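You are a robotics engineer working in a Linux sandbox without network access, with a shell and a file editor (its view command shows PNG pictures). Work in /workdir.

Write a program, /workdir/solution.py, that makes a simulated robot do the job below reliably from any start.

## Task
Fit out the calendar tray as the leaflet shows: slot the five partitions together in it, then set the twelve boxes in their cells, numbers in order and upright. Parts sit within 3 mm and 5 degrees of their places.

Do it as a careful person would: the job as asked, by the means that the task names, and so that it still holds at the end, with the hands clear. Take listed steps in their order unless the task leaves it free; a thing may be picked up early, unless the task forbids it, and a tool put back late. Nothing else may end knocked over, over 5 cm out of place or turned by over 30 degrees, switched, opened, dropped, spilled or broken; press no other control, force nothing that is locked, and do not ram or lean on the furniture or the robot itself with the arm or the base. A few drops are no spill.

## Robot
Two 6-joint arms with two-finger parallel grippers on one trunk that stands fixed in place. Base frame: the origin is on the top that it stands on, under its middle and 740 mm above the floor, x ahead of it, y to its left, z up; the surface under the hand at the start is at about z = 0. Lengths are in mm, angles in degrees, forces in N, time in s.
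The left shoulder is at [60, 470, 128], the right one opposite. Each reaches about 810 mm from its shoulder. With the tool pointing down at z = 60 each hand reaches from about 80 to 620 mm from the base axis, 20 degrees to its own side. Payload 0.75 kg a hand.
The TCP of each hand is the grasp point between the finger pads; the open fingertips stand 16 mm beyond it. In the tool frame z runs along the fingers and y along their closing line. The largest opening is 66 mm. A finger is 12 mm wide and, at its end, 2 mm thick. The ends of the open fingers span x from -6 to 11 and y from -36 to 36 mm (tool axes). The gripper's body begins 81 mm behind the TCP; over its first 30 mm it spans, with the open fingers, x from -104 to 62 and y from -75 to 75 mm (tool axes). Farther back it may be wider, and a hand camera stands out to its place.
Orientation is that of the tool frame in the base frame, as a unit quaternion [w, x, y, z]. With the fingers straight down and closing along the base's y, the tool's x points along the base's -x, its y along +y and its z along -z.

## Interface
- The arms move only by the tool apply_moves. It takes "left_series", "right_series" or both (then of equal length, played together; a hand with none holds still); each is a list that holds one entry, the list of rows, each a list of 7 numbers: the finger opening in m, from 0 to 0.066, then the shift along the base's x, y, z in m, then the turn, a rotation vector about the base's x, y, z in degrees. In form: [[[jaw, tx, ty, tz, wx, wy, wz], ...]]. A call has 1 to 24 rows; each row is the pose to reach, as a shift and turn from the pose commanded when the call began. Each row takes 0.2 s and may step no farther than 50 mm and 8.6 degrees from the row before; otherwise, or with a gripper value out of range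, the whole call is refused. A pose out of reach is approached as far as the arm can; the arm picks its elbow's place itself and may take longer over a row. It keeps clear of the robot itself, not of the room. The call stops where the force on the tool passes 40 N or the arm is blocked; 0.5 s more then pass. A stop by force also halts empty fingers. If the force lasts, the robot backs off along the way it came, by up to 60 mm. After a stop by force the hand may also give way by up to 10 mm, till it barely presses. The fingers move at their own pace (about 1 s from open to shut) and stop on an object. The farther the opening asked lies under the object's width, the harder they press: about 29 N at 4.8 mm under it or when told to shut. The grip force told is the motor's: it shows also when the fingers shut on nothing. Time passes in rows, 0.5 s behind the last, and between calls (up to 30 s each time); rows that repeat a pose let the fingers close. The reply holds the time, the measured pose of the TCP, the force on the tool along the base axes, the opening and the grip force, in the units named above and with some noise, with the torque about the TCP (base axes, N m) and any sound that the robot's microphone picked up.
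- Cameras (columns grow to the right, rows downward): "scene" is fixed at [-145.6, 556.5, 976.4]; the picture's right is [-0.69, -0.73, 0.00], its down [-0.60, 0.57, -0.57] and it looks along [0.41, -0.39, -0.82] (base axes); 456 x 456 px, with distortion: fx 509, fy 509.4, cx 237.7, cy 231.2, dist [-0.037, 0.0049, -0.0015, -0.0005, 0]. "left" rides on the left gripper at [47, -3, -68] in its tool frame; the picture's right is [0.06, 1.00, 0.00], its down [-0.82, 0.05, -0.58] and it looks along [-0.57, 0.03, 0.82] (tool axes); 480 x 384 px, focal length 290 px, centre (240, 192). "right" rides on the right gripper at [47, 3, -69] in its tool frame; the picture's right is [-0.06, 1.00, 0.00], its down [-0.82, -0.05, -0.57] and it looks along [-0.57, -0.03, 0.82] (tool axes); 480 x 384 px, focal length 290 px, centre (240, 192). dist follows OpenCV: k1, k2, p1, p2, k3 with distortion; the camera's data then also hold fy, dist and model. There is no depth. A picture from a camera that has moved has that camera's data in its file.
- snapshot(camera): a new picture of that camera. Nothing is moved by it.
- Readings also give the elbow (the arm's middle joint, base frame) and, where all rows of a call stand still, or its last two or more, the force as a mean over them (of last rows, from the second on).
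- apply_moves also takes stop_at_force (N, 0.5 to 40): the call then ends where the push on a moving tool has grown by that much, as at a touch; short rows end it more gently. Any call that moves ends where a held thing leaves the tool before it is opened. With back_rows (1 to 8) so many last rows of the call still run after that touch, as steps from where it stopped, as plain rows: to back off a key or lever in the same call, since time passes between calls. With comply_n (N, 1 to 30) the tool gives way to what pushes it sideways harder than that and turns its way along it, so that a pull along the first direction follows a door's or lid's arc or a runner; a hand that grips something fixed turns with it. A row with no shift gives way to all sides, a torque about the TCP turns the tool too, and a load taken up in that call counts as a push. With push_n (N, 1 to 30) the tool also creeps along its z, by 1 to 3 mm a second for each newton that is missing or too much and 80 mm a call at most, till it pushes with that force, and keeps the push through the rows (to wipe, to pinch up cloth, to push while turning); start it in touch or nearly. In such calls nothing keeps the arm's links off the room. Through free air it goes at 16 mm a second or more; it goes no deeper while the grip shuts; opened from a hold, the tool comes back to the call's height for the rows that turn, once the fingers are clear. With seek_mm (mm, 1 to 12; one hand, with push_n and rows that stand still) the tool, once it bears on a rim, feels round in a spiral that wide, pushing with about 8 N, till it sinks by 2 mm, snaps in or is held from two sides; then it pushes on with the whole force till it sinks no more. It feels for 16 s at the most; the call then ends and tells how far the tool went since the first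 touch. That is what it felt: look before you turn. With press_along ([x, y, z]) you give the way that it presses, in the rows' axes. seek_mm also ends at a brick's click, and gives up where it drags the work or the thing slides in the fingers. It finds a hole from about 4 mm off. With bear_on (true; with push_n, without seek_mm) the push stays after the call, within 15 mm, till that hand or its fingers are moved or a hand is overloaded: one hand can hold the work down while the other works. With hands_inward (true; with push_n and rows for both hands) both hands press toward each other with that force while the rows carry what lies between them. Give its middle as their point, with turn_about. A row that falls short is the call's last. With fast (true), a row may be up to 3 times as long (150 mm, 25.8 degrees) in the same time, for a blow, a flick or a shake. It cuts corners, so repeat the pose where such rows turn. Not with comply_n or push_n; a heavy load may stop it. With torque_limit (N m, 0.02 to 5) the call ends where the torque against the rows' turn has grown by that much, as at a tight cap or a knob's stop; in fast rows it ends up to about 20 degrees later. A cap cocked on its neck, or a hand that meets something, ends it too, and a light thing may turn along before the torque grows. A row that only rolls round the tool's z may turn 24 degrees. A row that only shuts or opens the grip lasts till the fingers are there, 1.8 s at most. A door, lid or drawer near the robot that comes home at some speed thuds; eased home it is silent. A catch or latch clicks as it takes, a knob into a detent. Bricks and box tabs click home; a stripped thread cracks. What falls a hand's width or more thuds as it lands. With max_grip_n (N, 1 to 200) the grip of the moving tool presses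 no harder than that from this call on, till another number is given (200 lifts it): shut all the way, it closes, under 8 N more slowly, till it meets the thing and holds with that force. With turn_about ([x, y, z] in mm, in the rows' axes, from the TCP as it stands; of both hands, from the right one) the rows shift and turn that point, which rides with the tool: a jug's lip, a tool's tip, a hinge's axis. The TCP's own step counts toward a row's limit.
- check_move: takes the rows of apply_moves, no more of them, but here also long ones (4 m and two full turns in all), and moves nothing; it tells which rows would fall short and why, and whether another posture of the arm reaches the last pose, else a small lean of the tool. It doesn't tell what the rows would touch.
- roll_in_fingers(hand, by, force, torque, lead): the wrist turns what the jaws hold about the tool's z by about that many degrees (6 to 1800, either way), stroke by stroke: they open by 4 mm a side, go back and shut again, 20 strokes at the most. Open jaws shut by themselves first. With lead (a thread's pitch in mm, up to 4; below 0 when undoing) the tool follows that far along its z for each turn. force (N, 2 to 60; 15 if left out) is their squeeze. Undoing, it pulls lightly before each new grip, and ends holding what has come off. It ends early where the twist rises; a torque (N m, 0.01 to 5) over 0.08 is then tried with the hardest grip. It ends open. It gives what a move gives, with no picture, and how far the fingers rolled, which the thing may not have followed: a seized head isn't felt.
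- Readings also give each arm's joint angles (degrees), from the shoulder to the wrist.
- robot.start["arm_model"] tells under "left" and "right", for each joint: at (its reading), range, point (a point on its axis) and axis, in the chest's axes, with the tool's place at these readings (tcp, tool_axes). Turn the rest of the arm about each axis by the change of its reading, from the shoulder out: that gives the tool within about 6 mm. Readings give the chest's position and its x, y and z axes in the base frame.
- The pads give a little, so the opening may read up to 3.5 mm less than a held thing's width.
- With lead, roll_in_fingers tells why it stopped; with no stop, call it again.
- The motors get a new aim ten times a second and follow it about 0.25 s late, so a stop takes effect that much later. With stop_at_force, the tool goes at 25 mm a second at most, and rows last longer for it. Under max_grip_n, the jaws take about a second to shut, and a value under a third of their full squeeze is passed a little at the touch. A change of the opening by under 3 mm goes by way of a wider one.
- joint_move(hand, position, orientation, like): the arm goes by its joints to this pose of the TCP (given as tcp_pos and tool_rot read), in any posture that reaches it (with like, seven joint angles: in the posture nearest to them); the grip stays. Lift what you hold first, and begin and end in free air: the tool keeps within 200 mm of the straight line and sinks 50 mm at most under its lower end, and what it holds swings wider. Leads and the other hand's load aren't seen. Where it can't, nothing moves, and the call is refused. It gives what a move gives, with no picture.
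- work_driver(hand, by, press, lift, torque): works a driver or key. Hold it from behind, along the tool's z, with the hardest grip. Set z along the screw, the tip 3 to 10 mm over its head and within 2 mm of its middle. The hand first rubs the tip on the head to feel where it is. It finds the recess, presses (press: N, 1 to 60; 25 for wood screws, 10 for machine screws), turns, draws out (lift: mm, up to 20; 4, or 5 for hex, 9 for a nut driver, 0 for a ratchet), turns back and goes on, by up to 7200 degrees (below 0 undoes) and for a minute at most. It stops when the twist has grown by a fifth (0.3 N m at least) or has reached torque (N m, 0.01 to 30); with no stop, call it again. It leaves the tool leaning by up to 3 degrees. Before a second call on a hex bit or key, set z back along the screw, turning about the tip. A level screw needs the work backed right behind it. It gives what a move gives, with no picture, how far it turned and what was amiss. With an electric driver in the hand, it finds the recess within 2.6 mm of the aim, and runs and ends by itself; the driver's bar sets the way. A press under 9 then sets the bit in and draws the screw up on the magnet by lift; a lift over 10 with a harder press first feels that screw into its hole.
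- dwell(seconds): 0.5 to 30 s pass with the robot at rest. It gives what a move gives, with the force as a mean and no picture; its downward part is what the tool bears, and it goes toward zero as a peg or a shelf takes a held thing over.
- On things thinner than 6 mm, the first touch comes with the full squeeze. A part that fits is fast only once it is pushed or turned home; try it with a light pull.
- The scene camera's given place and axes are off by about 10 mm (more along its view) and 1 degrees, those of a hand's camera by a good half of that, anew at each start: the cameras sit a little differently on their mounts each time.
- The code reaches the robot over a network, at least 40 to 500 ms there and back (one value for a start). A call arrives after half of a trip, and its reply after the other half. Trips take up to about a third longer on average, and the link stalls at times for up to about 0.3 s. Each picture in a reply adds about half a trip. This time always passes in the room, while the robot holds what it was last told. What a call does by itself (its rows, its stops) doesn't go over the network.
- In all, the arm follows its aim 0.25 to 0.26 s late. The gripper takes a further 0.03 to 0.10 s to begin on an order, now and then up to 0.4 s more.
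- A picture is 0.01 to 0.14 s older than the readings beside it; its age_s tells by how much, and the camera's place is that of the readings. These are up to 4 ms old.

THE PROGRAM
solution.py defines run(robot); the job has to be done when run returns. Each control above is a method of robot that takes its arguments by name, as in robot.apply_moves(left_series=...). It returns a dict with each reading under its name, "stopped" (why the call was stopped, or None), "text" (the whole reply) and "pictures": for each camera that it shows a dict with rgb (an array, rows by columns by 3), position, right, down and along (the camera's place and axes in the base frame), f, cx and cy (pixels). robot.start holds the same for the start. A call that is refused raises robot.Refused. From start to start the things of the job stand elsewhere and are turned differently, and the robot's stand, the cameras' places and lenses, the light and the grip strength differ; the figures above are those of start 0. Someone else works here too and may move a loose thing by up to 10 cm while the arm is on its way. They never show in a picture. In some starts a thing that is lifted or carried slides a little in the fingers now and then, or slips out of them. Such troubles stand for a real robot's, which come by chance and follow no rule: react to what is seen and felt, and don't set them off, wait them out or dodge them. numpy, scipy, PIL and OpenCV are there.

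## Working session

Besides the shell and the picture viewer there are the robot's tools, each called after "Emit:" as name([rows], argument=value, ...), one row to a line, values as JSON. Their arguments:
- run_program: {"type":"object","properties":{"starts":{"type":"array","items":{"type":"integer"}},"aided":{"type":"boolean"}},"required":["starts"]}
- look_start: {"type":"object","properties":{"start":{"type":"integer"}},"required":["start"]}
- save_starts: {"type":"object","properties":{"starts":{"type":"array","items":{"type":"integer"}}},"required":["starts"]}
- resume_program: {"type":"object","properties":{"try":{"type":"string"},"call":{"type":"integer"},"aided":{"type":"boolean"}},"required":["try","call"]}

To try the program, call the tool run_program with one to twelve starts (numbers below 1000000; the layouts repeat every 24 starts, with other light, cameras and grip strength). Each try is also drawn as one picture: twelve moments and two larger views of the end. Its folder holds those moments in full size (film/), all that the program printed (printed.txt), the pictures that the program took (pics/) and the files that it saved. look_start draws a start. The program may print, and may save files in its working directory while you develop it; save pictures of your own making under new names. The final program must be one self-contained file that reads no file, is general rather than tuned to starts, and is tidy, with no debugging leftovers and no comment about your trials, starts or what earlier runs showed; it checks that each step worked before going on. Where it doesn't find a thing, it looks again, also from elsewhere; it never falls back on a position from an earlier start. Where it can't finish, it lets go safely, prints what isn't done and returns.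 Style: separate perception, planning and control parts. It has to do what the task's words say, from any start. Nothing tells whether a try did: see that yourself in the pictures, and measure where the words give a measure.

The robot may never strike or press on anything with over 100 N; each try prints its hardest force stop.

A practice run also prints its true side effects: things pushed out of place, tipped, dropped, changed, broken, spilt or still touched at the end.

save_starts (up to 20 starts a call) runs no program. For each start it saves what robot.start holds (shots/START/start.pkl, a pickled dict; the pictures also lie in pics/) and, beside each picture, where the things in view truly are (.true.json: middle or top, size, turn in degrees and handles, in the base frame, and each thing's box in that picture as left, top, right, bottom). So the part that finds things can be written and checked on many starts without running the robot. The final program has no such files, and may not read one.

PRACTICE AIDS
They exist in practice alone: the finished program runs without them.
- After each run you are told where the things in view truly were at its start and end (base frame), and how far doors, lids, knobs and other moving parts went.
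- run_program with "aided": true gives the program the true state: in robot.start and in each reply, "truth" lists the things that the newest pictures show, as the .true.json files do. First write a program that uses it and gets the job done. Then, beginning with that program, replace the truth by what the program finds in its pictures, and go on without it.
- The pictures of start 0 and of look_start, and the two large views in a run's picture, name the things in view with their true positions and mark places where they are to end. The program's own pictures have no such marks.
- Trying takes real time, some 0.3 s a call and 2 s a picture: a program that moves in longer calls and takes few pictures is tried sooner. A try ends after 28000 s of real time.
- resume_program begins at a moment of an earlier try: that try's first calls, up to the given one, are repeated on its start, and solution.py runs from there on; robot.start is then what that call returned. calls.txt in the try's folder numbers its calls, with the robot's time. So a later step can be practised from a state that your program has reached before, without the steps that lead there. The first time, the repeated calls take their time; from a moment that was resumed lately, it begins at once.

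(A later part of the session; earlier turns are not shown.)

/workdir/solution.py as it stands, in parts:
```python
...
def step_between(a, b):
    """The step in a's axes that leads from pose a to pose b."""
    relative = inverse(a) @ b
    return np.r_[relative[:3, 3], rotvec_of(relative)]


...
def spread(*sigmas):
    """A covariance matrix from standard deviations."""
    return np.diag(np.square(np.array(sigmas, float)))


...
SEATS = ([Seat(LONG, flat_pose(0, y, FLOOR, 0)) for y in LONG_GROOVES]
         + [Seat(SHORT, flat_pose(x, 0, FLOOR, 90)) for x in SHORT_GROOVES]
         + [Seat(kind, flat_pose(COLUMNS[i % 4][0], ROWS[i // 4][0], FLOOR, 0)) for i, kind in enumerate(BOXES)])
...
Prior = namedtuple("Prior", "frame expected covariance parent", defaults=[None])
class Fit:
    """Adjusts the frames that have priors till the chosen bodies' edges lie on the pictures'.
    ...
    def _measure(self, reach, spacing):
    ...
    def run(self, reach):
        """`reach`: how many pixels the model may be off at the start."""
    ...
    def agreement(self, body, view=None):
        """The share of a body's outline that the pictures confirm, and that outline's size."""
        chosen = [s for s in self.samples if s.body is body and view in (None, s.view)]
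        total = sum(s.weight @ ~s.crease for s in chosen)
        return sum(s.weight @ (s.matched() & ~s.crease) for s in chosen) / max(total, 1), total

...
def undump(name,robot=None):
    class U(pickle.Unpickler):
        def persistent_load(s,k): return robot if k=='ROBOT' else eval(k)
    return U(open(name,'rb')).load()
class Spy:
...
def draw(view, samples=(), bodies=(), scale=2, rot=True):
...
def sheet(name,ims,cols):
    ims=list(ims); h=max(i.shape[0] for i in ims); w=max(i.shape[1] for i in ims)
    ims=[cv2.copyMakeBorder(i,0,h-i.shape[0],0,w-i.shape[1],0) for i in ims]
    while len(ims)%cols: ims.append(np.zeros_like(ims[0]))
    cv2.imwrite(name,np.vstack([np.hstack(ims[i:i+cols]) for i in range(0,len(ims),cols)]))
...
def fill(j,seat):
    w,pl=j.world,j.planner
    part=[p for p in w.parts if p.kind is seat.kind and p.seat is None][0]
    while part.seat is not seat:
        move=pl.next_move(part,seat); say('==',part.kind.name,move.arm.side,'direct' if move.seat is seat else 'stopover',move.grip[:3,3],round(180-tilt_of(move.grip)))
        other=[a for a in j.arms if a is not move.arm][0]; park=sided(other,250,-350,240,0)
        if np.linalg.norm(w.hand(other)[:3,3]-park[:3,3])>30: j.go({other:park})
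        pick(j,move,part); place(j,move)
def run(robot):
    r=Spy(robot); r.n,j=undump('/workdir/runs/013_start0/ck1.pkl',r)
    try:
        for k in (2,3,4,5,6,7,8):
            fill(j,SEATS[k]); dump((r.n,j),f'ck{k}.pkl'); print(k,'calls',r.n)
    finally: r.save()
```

View /workdir/view/a.png

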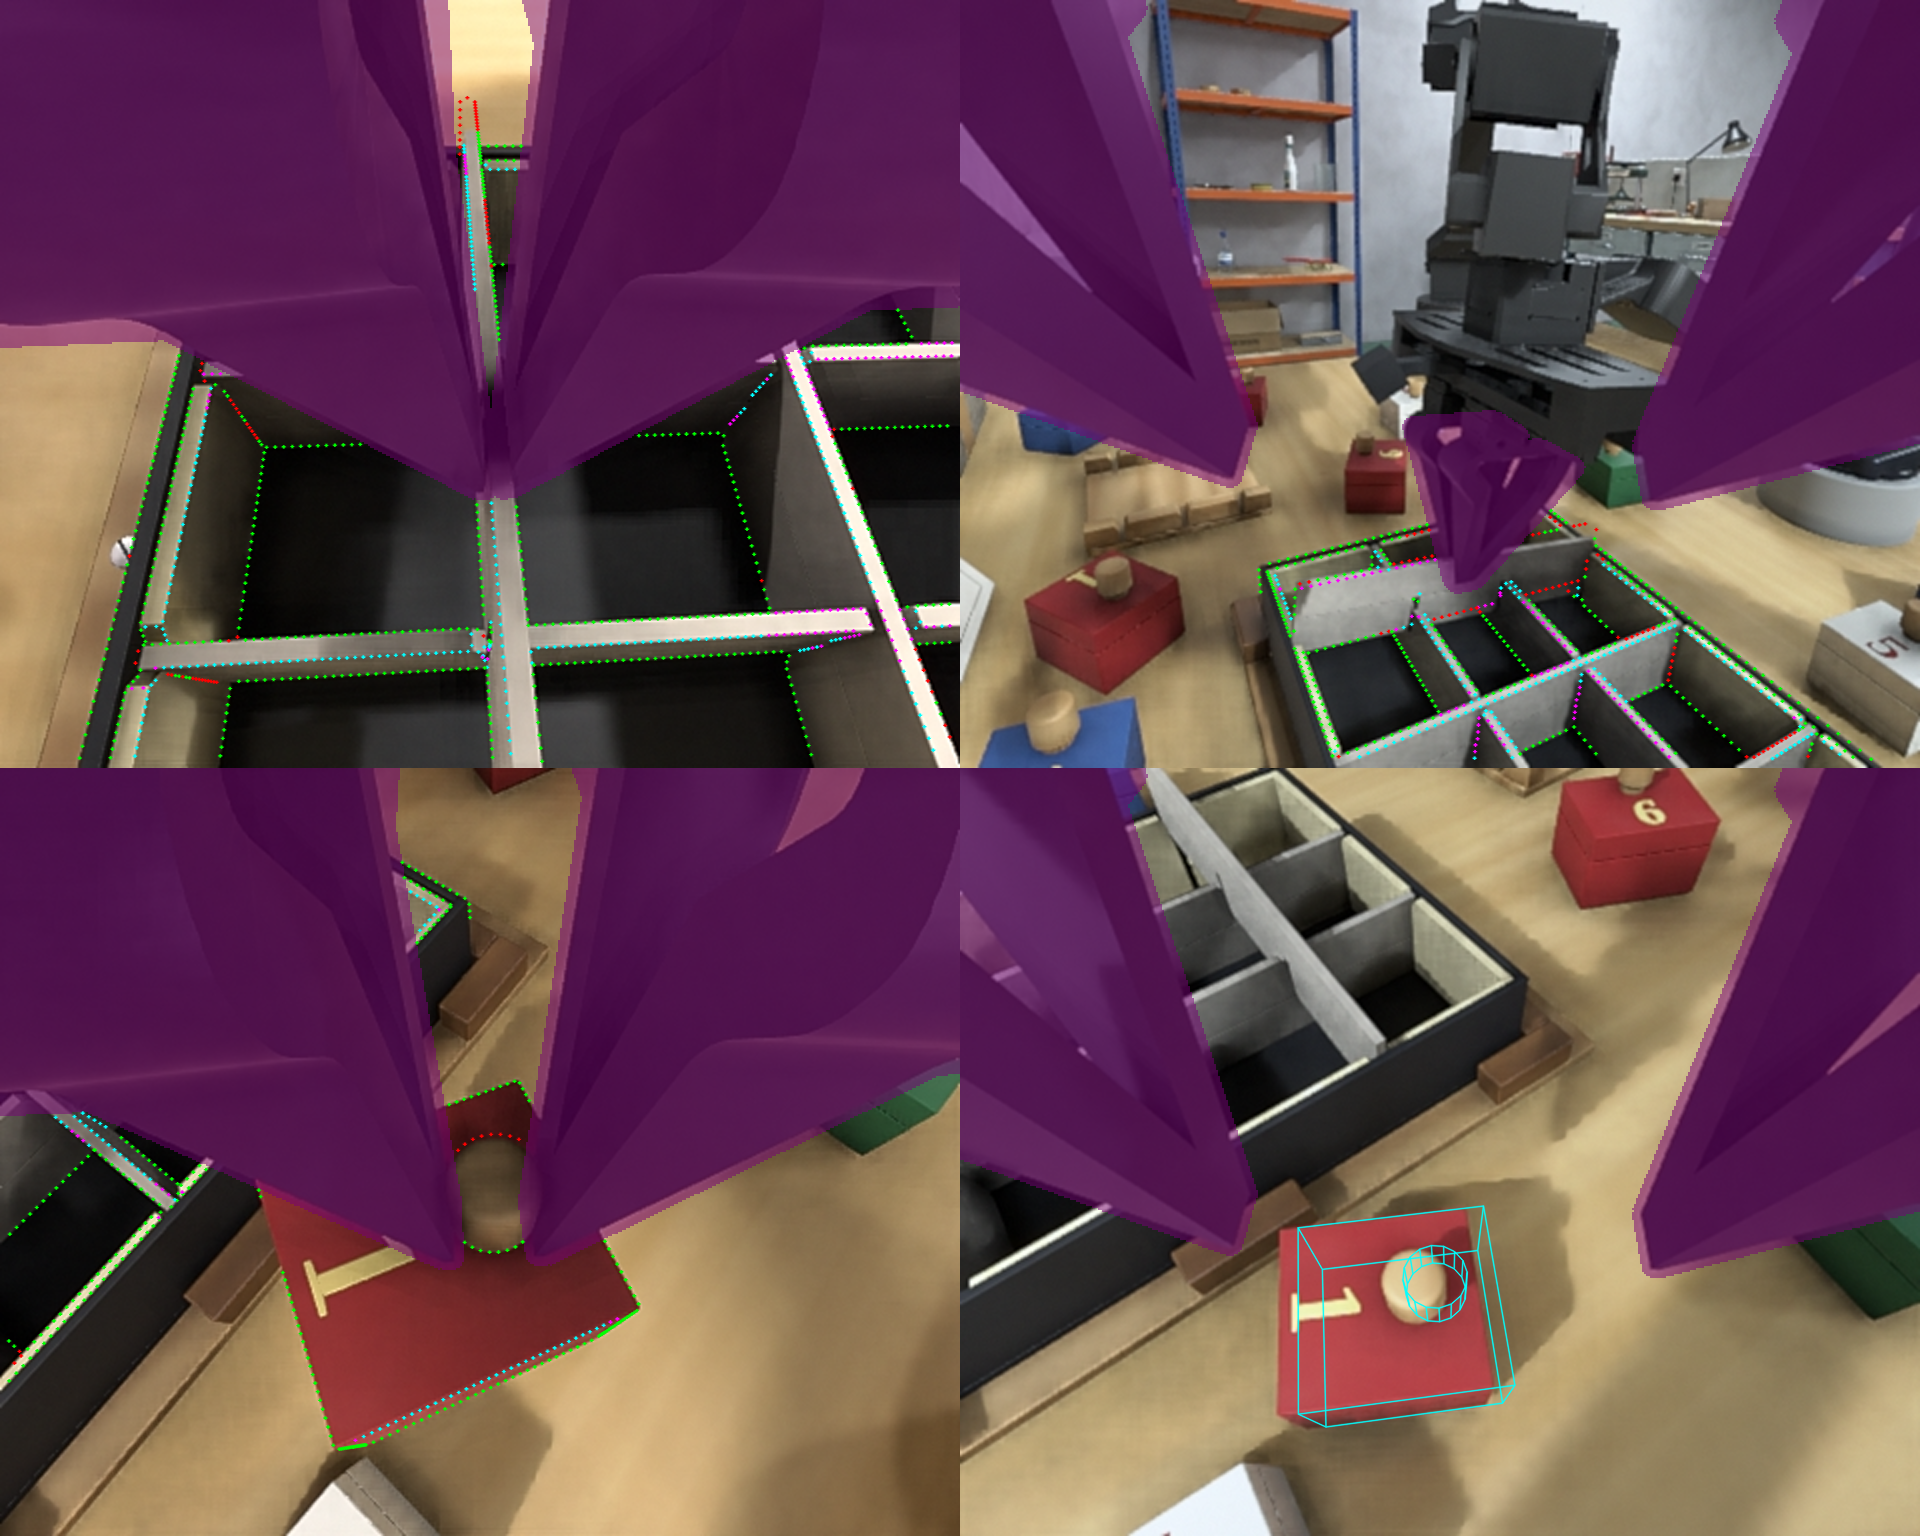

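```bash
cd /workdir; cat > dev/off.py <<'E'
# offline replay: exec(open('dev/off.py').read()); load(run) defines the run's own code or the current one
import pickle,os,sys,glob
os.chdir('/workdir'); OFFLINE=True
class Done(Exception): pass
class Fake:
    class Refused(Exception): pass
    def __init__(s,run,first=1):
        s.L=pickle.load(open(f'/workdir/runs/{run}/log.pkl','rb')); s.i=first; s.start=s.L[first-1][2]
    def __getattr__(s,name):
        def call(**kw):
            if s.i>=len(s.L): raise Done
            n,k,rep=s.L[s.i]; s.i+=1
            assert n==name,(s.i,n,name); return rep
        return call
E
cat > dev/t21.py <<'E'
exec(open('/workdir/dev/off.py').read())
exec(open('solution.py').read())
os.chdir('/tmp'); say=lambda *a:0
r=Spy(Fake('014_start0',243-107+1)); r.n,j=undump('/workdir/runs/014_start0/ck4.pkl',r)
_f=fit_part; calls=[]
def fit_part(v,p,o,l): calls.append((v,p,p.pose,o)); return _f(v,p,o,l)
try: fill(j,SEATS[5])
except AssertionError: pass
v,p,p0,o=calls[-1]; ims=[]
for reach in (4,17):
    p.pose=p0; f=Fit([(v,p,[p,*o])],[Prior(p,p.pose,spread(3,3,2,.5,.5,3))]).run(reach); print(reach,step_between(p0,p.pose),f.agreement(p)); ims.append(draw(v,f.samples,scale=3)[600:,400:1000])
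p.pose=p0; f=Fit([(v,p,[p,*o])],[Prior(p,p.pose,spread(3,3,2,.5,.5,3))]); f._measure(17,7); s=f.samples[0]
print(np.c_[s.edge,s.sides,s.found.round(1),s.quality.round(2)][::3])
sheet('/workdir/view/a.png',ims,2)
E
python dev/t21.py
```

```text
4 [-1.52 -1.15  0.86 -0.02  0.37  0.35] (np.float64(0.3421595475355284), np.float64(108.06217415330946))
17 [-1.5  -4.    0.79  0.08  0.29  0.48] (np.float64(0.3817281261891601), np.float64(104.72679638181211))
[[  1.     0.     4.     2.9    5.7   11.3   -4.2    0.97   0.58   0.09   0.01]
 [  1.     0.     4.     3.2   11.    -6.6  -12.     0.98   0.09   0.     0.  ]
 [  1.     0.     4.     3.3   10.9   -8.3    0.     0.99   0.2    0.01   0.  ]
 [  1.     0.     4.     3.6   11.4   -4.     0.     0.99   0.18   0.     0.  ]
 [  4.     0.     4.     0.     0.     0.     0.     0.     0.     0.     0.  ]
 [  4.     0.     4.     0.     0.     0.     0.     0.     0.     0.     0.  ]
 [  4.     0.     4.    12.4    3.1    9.9   17.4    0.23   0.18   0.12   0.04]
 [  4.     0.     4.     0.     0.     0.     0.     0.     0.     0.     0.  ]
 [  4.     0.     4.    11.    15.     1.1    0.     0.01   0.     0.     0.  ]
 [  5.     4.     4.     3.3   -2.6  -12.3   -4.7    0.61   0.35   0.31   0.03]
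 [  5.     4.     4.     3.1    5.8  -14.7   -4.7    0.61   0.18   0.15   0.  ]
 [  5.     4.     4.     3.5  -15.8   -9.    -4.5    0.52   0.2    0.06   0.  ]
 [  5.     4.     4.     3.8   -4.1    0.     0.     0.55   0.     0.     0.  ]
 [  5.     4.     4.    13.1    0.     0.     0.     0.59   0.     0.     0.  ]
 [  6.     0.     4.    -6.6    4.     0.     0.     0.04   0.     0.     0.  ]
 [  6.     0.     4.     4.     0.     0.     0.     0.     0.     0.     0.  ]
 [  6.     0.     4.    17.5    3.7    0.     0.     0.99   0.     0.     0.  ]
 [  6.     0.     4.    17.    12.3    0.     0.     0.99   0.     0.     0.  ]
 [  7.     0.     4.   -16.    16.7    0.     0.     0.05   0.     0.     0.  ]
 [  7.     0.     4.    -3.3  -15.1   11.5   16.     0.95   0.06   0.04   0.01]
 [  7.     0.     4.    -3.2  -11.9    6.5   16.1    0.96   0.07   0.     0.  ]
 [  7.     0.     4.    -2.9  -11.1  -14.    -7.8    0.99   0.05   0.01   0.01]
 [  9.     4.     0.    -1.9   -6.2  -12.8   15.     0.96   0.19   0.06   0.01]
 [  9.     4.     0.     1.1   -3.4   -5.7   -9.1    0.96   0.24   0.09   0.05]
 [  9.     4.     0.     4.3   -1.1   -5.7   -8.8    0.95   0.18   0.05   0.01]
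 [ 10.     0.     4.    12.6    0.     0.     0.     0.05   0.     0.     0.  ]
 [ 10.     0.     4.    12.6    0.     0.     0.     0.06   0.     0.     0.  ]
 [ 56.     0.     4.    12.9   -2.7  -11.1    0.     0.     0.     0.     0.  ]]
```

```bash
cd /workdir; wc -l src/*.py dev/job*.py dev/wrap.py; cat src/a_math.py src/b_models.py
```

```text
  106 src/a_math.py
  141 src/b_models.py
  327 src/c_fit.py
  191 src/d_find.py
   85 src/e_calibration.py
   98 src/e_world.py
   74 src/f_kinematics.py
  201 src/g_planning.py
  128 src/h_control.py
   30 dev/job0.py
   60 dev/job1.py
   59 dev/wrap.py
 1500 total
import itertools
import math
from collections import namedtuple
from functools import cached_property

import cv2
import numpy as np
from scipy.spatial.transform import Rotation

# =====================================================================================
# Poses: 4 x 4 matrices, lengths in mm, angles in degrees
# =====================================================================================

RAD = math.pi / 180


def rotation(rotvec):
    return cv2.Rodrigues(np.asarray(rotvec, float) * RAD)[0]


def rotvec_of(matrix):
    return Rotation.from_matrix(matrix[:3, :3]).as_rotvec(degrees=True)


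def pose(position=(0, 0, 0), turn=None):
    result = np.eye(4)
    result[:3, 3] = position
    if turn is not None:
        result[:3, :3] = turn
    return result


def flat_pose(x, y, z, yaw):
    return pose((x, y, z), rotation((0, 0, yaw)))


def inverse(p):
    return pose(-p[:3, :3].T @ p[:3, 3], p[:3, :3].T)


def apply(p, points):
    return np.asarray(points, float) @ p[:3, :3].T + p[:3, 3]


def nudged(p, step):
    """The pose after a small step (shift, rotation vector) in its own axes."""
    return p @ pose(step[:3], rotation(step[3:]))


def shifted(p, shift):
    """The pose, or the poses, after a shift along the base's axes."""
    return pose(shift) @ p


def raised(p, height):
    return shifted(p, (0, 0, height))


def turned_about(point, rotvec):
    return pose(point, rotation(rotvec)) @ pose(-np.asarray(point, float))


def difference(a, b):
    """The shift and the turn, both in the base's axes, that lead from pose a to pose b."""
    return np.r_[b[:3, 3] - a[:3, 3], rotvec_of(b[:3, :3] @ a[:3, :3].T)]


def displaced(p, change):
    return pose(p[:3, 3] + change[:3], rotation(change[3:]) @ p[:3, :3])


def step_between(a, b):
    """The step in a's axes that leads from pose a to pose b."""
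    relative = inverse(a) @ b
    return np.r_[relative[:3, 3], rotvec_of(relative)]


def step_transfer(relative):
    """Maps a step of one frame to the same motion seen in a frame placed at `relative` in it."""
    turn, (x, y, z) = relative[:3, :3].T, relative[:3, 3]
    result = np.zeros((6, 6))
    result[:3, :3] = result[3:, 3:] = turn
    result[:3, 3:] = turn @ np.array([[0, z, -y], [-z, 0, x], [y, -x, 0]]) * RAD
    return result


def yaw_of(p):
    return math.degrees(math.atan2(p[1, 0], p[0, 0]))


def tilt_of(p):
    return math.degrees(math.acos(np.clip(p[2, 2], -1, 1)))


def wrapped(angle):
    return (angle + 180) % 360 - 180


def unit(vectors):
    vectors = np.asarray(vectors, float)
    return vectors / np.maximum(np.linalg.norm(vectors, axis=-1, keepdims=True), 1e-9)


def spread(*sigmas):
    """A covariance matrix from standard deviations."""
    return np.diag(np.square(np.array(sigmas, float)))


# =====================================================================================
# The kit as the leaflet shows it, and the hand, as sets of convex solids
# =====================================================================================

# Each material's log brightness, red against blue, and green against both.
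MATERIALS = np.array([(5.03, 0.56, 0.09), (4.00, 0.05, -0.01), (5.05, 0.35, 0.08), (4.85, 0.22, 0.01),
                      (4.40, 0.98, -0.43), (4.35, -0.02, 0.36), (4.50, -0.50, -0.06), (5.30, 0.13, 0.02),
                      (4.80, 0.30, 0.00)], np.float32)
WOOD, BLACK, CREAM, GREY, RED, GREEN, BLUE, WHITE, UNKNOWN = range(len(MATERIALS))

# The tray's frame lies on the table under its middle: x along the rows, y toward the first row.
FLOOR = 8.6
CARD, CARD_HEIGHT = 3.0, 32.0
RIM = FLOOR + CARD_HEIGHT + 1.6
INSIDE = np.array([213.0, 150.0])
SLOT, LEAD_IN = 3.9, (1.9, 3.0)
LONG_GROOVES, SHORT_GROOVES = (23.5, -23.5), (-59.0, 0.0, 59.0)
COLUMNS = ((-83.5, 44), (-29.5, 54), (29.5, 54), (83.5, 44))
ROWS = ((50, 48), (0, 42), (-50, 48))
BOX_COLOURS = (RED, GREEN, BLUE, WHITE, WHITE, RED, GREEN, BLUE, GREEN, WHITE, RED, BLUE)
BOX_HEIGHT, KNOB_TOP, KNOB_RADIUS, KNOB_AT = 33.2, 51.0, 7.0, 9.0
RACK_FLOOR, RACK_PITCH = 5.0, 36.0

FINGERTIP = np.array([3.6, 0.0, 16.0])
WIDEST = 66.0

Solid = namedtuple("Solid", "corners edges normals offsets material")


class Kind:
    def __init__(self, name, size, colour, shape):
        self.name, self.size, self.colour, self.shape = name, np.array(size), colour, shape


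class Seat:
    """A kind of part's place, in the tray's frame."""

    def __init__(self, kind, placed):
        self.kind, self.pose = kind, placed


def loft(lower, upper, material):
    """The convex solid between two parallel rings of corners."""
    rings = np.array([lower, upper], float)
    following = np.roll(rings, -1, axis=1)
    edges = np.concatenate([np.stack([rings, following], 2).reshape(-1, 2, 3), rings.transpose(1, 0, 2)])
    sides = following[0] - rings[0]
    cap = np.cross(sides[0], sides[1])
    normals = unit(np.vstack([np.cross(sides, rings[1] - rings[0]), cap, cap]))
    anchors = np.vstack([rings[0], rings[:, 0]])
    normals *= np.sign(np.sum(normals * (anchors - rings.mean((0, 1))), 1))[:, None]
    return Solid(rings.reshape(-1, 3), edges, normals, np.sum(normals * anchors, 1), material)


def prism(outline, extent, axes, material):
    """A convex outline in the first two of `axes`, drawn out along the third."""
    rings = np.zeros((2, len(outline), 3))
    rings[:, :, axes[:2]] = outline
    rings[:, :, axes[2]] = np.reshape(extent, (2, 1))
    return loft(*rings, material)


def rectangle(xs, ys, z):
    return [(xs[0], ys[0], z), (xs[1], ys[0], z), (xs[1], ys[1], z), (xs[0], ys[1], z)]


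def block(xs, ys, zs, material):
    return loft(rectangle(xs, ys, zs[0]), rectangle(xs, ys, zs[1]), material)


def teeth(length, slots, root, tip):
    """Outlines of the pieces between slots that open, with a lead-in, at the height `tip`."""
    ends = [-length / 2, *(slot + side * SLOT / 2 for slot in sorted(slots) for side in (-1, 1)), length / 2]
    knee = tip - math.copysign(LEAD_IN[1], tip - root)
    for i in range(0, len(ends), 2):
        a, b = ends[i:i + 2]
        left = [(a + LEAD_IN[0], tip), (a, knee)] if i else [(a, tip)]
        right = [(b, knee), (b - LEAD_IN[0], tip)] if i + 2 < len(ends) else [(b, tip)]
        yield [(a, root), (b, root), *right, *left]


def tray_shape():
    (a, b), top = INSIDE / 2, FLOOR + CARD_HEIGHT
    (liner_a, liner_b), (wall_a, wall_b), (nest_a, nest_b) = (INSIDE / 2 + k * CARD for k in (1, 2, 6))
    solids = [block((-liner_a, liner_a), (-liner_b, liner_b), (0, FLOOR), BLACK)]
    for k in (-1, 1):
        solids += [block((-wall_a, wall_a), (k * liner_b, k * wall_b), (0, RIM), BLACK),
                   block((k * liner_a, k * wall_a), (-liner_b, liner_b), (0, RIM), BLACK),
                   block((-nest_a, nest_a), (k * wall_b, k * nest_b), (0, 17), UNKNOWN),
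                   block((k * wall_a, k * nest_a), (-wall_b, wall_b), (0, 17), UNKNOWN)]
        solids += [prism(tooth, (k * b, k * liner_b), [0, 2, 1], CREAM)
                   for tooth in teeth(2 * liner_a, SHORT_GROOVES, FLOOR, top)]
        solids += [prism(tooth, (k * a, k * liner_a), [1, 2, 0], CREAM)
                   for tooth in teeth(2 * b, LONG_GROOVES, FLOOR, top)]
    return solids


def partition_kind(name, span, slots, slots_up):
    """A partition's frame lies under the middle of its lower edge, x along it."""
    length, faces = span + 2 * CARD - 1, (-CARD / 2, CARD / 2)
    spine, tip = (0, CARD_HEIGHT) if slots_up else (CARD_HEIGHT, 0)
    shape = [block((-length / 2, length / 2), faces, (spine, CARD_HEIGHT / 2), GREY)]
    shape += [prism(tooth, faces, [0, 2, 1], GREY) for tooth in teeth(length, slots, CARD_HEIGHT / 2, tip)]
    return Kind(name, (length, CARD, CARD_HEIGHT), GREY, shape)


def box_kind(index):
    """A box's frame lies under its middle, y toward the top of its number, where the knob is."""
    width, depth, colour = COLUMNS[index % 4][1], ROWS[index // 4][1], BOX_COLOURS[index]
    angles = np.arange(16) * math.pi / 8
    knob = np.c_[np.cos(angles), np.sin(angles)] * KNOB_RADIUS + (0, KNOB_AT)
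    shape = [block((-width / 2, width / 2), (-depth / 2, depth / 2), (0, BOX_HEIGHT), colour),
             prism(knob, (BOX_HEIGHT + 4, KNOB_TOP - 2), [0, 1, 2], WOOD)]
    return Kind(f"box {index + 1}", (width, depth, BOX_HEIGHT), colour, shape)


def finger_shape(opening):
    """The two fingers in the tool's frame."""
    return [loft(rectangle((-1.4, 8.6), side * (opening / 2 + np.array([0, 1.8])), FINGERTIP[2]),
                 rectangle((-24.7, 21.8), side * (opening / 2 + np.array([6.35, 30.45])), -50), BLACK)
            for side in (-1, 1)]


def finger_mounts(opening):
    """What carries the fingers, as far as the hand's own camera sees it."""
    return [block((-25, 22), (side * (opening / 2 + 4), side * 80), (-52, -38.5), UNKNOWN) for side in (-1, 1)]


GRIPPER_BODY = [block((-104, 62), (-75, 75), (-150, -81), UNKNOWN), block((-45, 45), (-45, 45), (-240, -150), UNKNOWN)]
TRAY = tray_shape()
LEAFLET = [block((-210, 210), (0, 2), (0, 297), WHITE)]
LONG = partition_kind("long partition", INSIDE[0], SHORT_GROOVES, slots_up=True)
SHORT = partition_kind("short partition", INSIDE[1], LONG_GROOVES, slots_up=False)
BOXES = [box_kind(index) for index in range(12)]

# What goes where in the tray's frame, in the leaflet's order.
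SEATS = ([Seat(LONG, flat_pose(0, y, FLOOR, 0)) for y in LONG_GROOVES]
         + [Seat(SHORT, flat_pose(x, 0, FLOOR, 90)) for x in SHORT_GROOVES]
         + [Seat(kind, flat_pose(COLUMNS[i % 4][0], ROWS[i // 4][0], FLOOR, 0)) for i, kind in enumerate(BOXES)])
```

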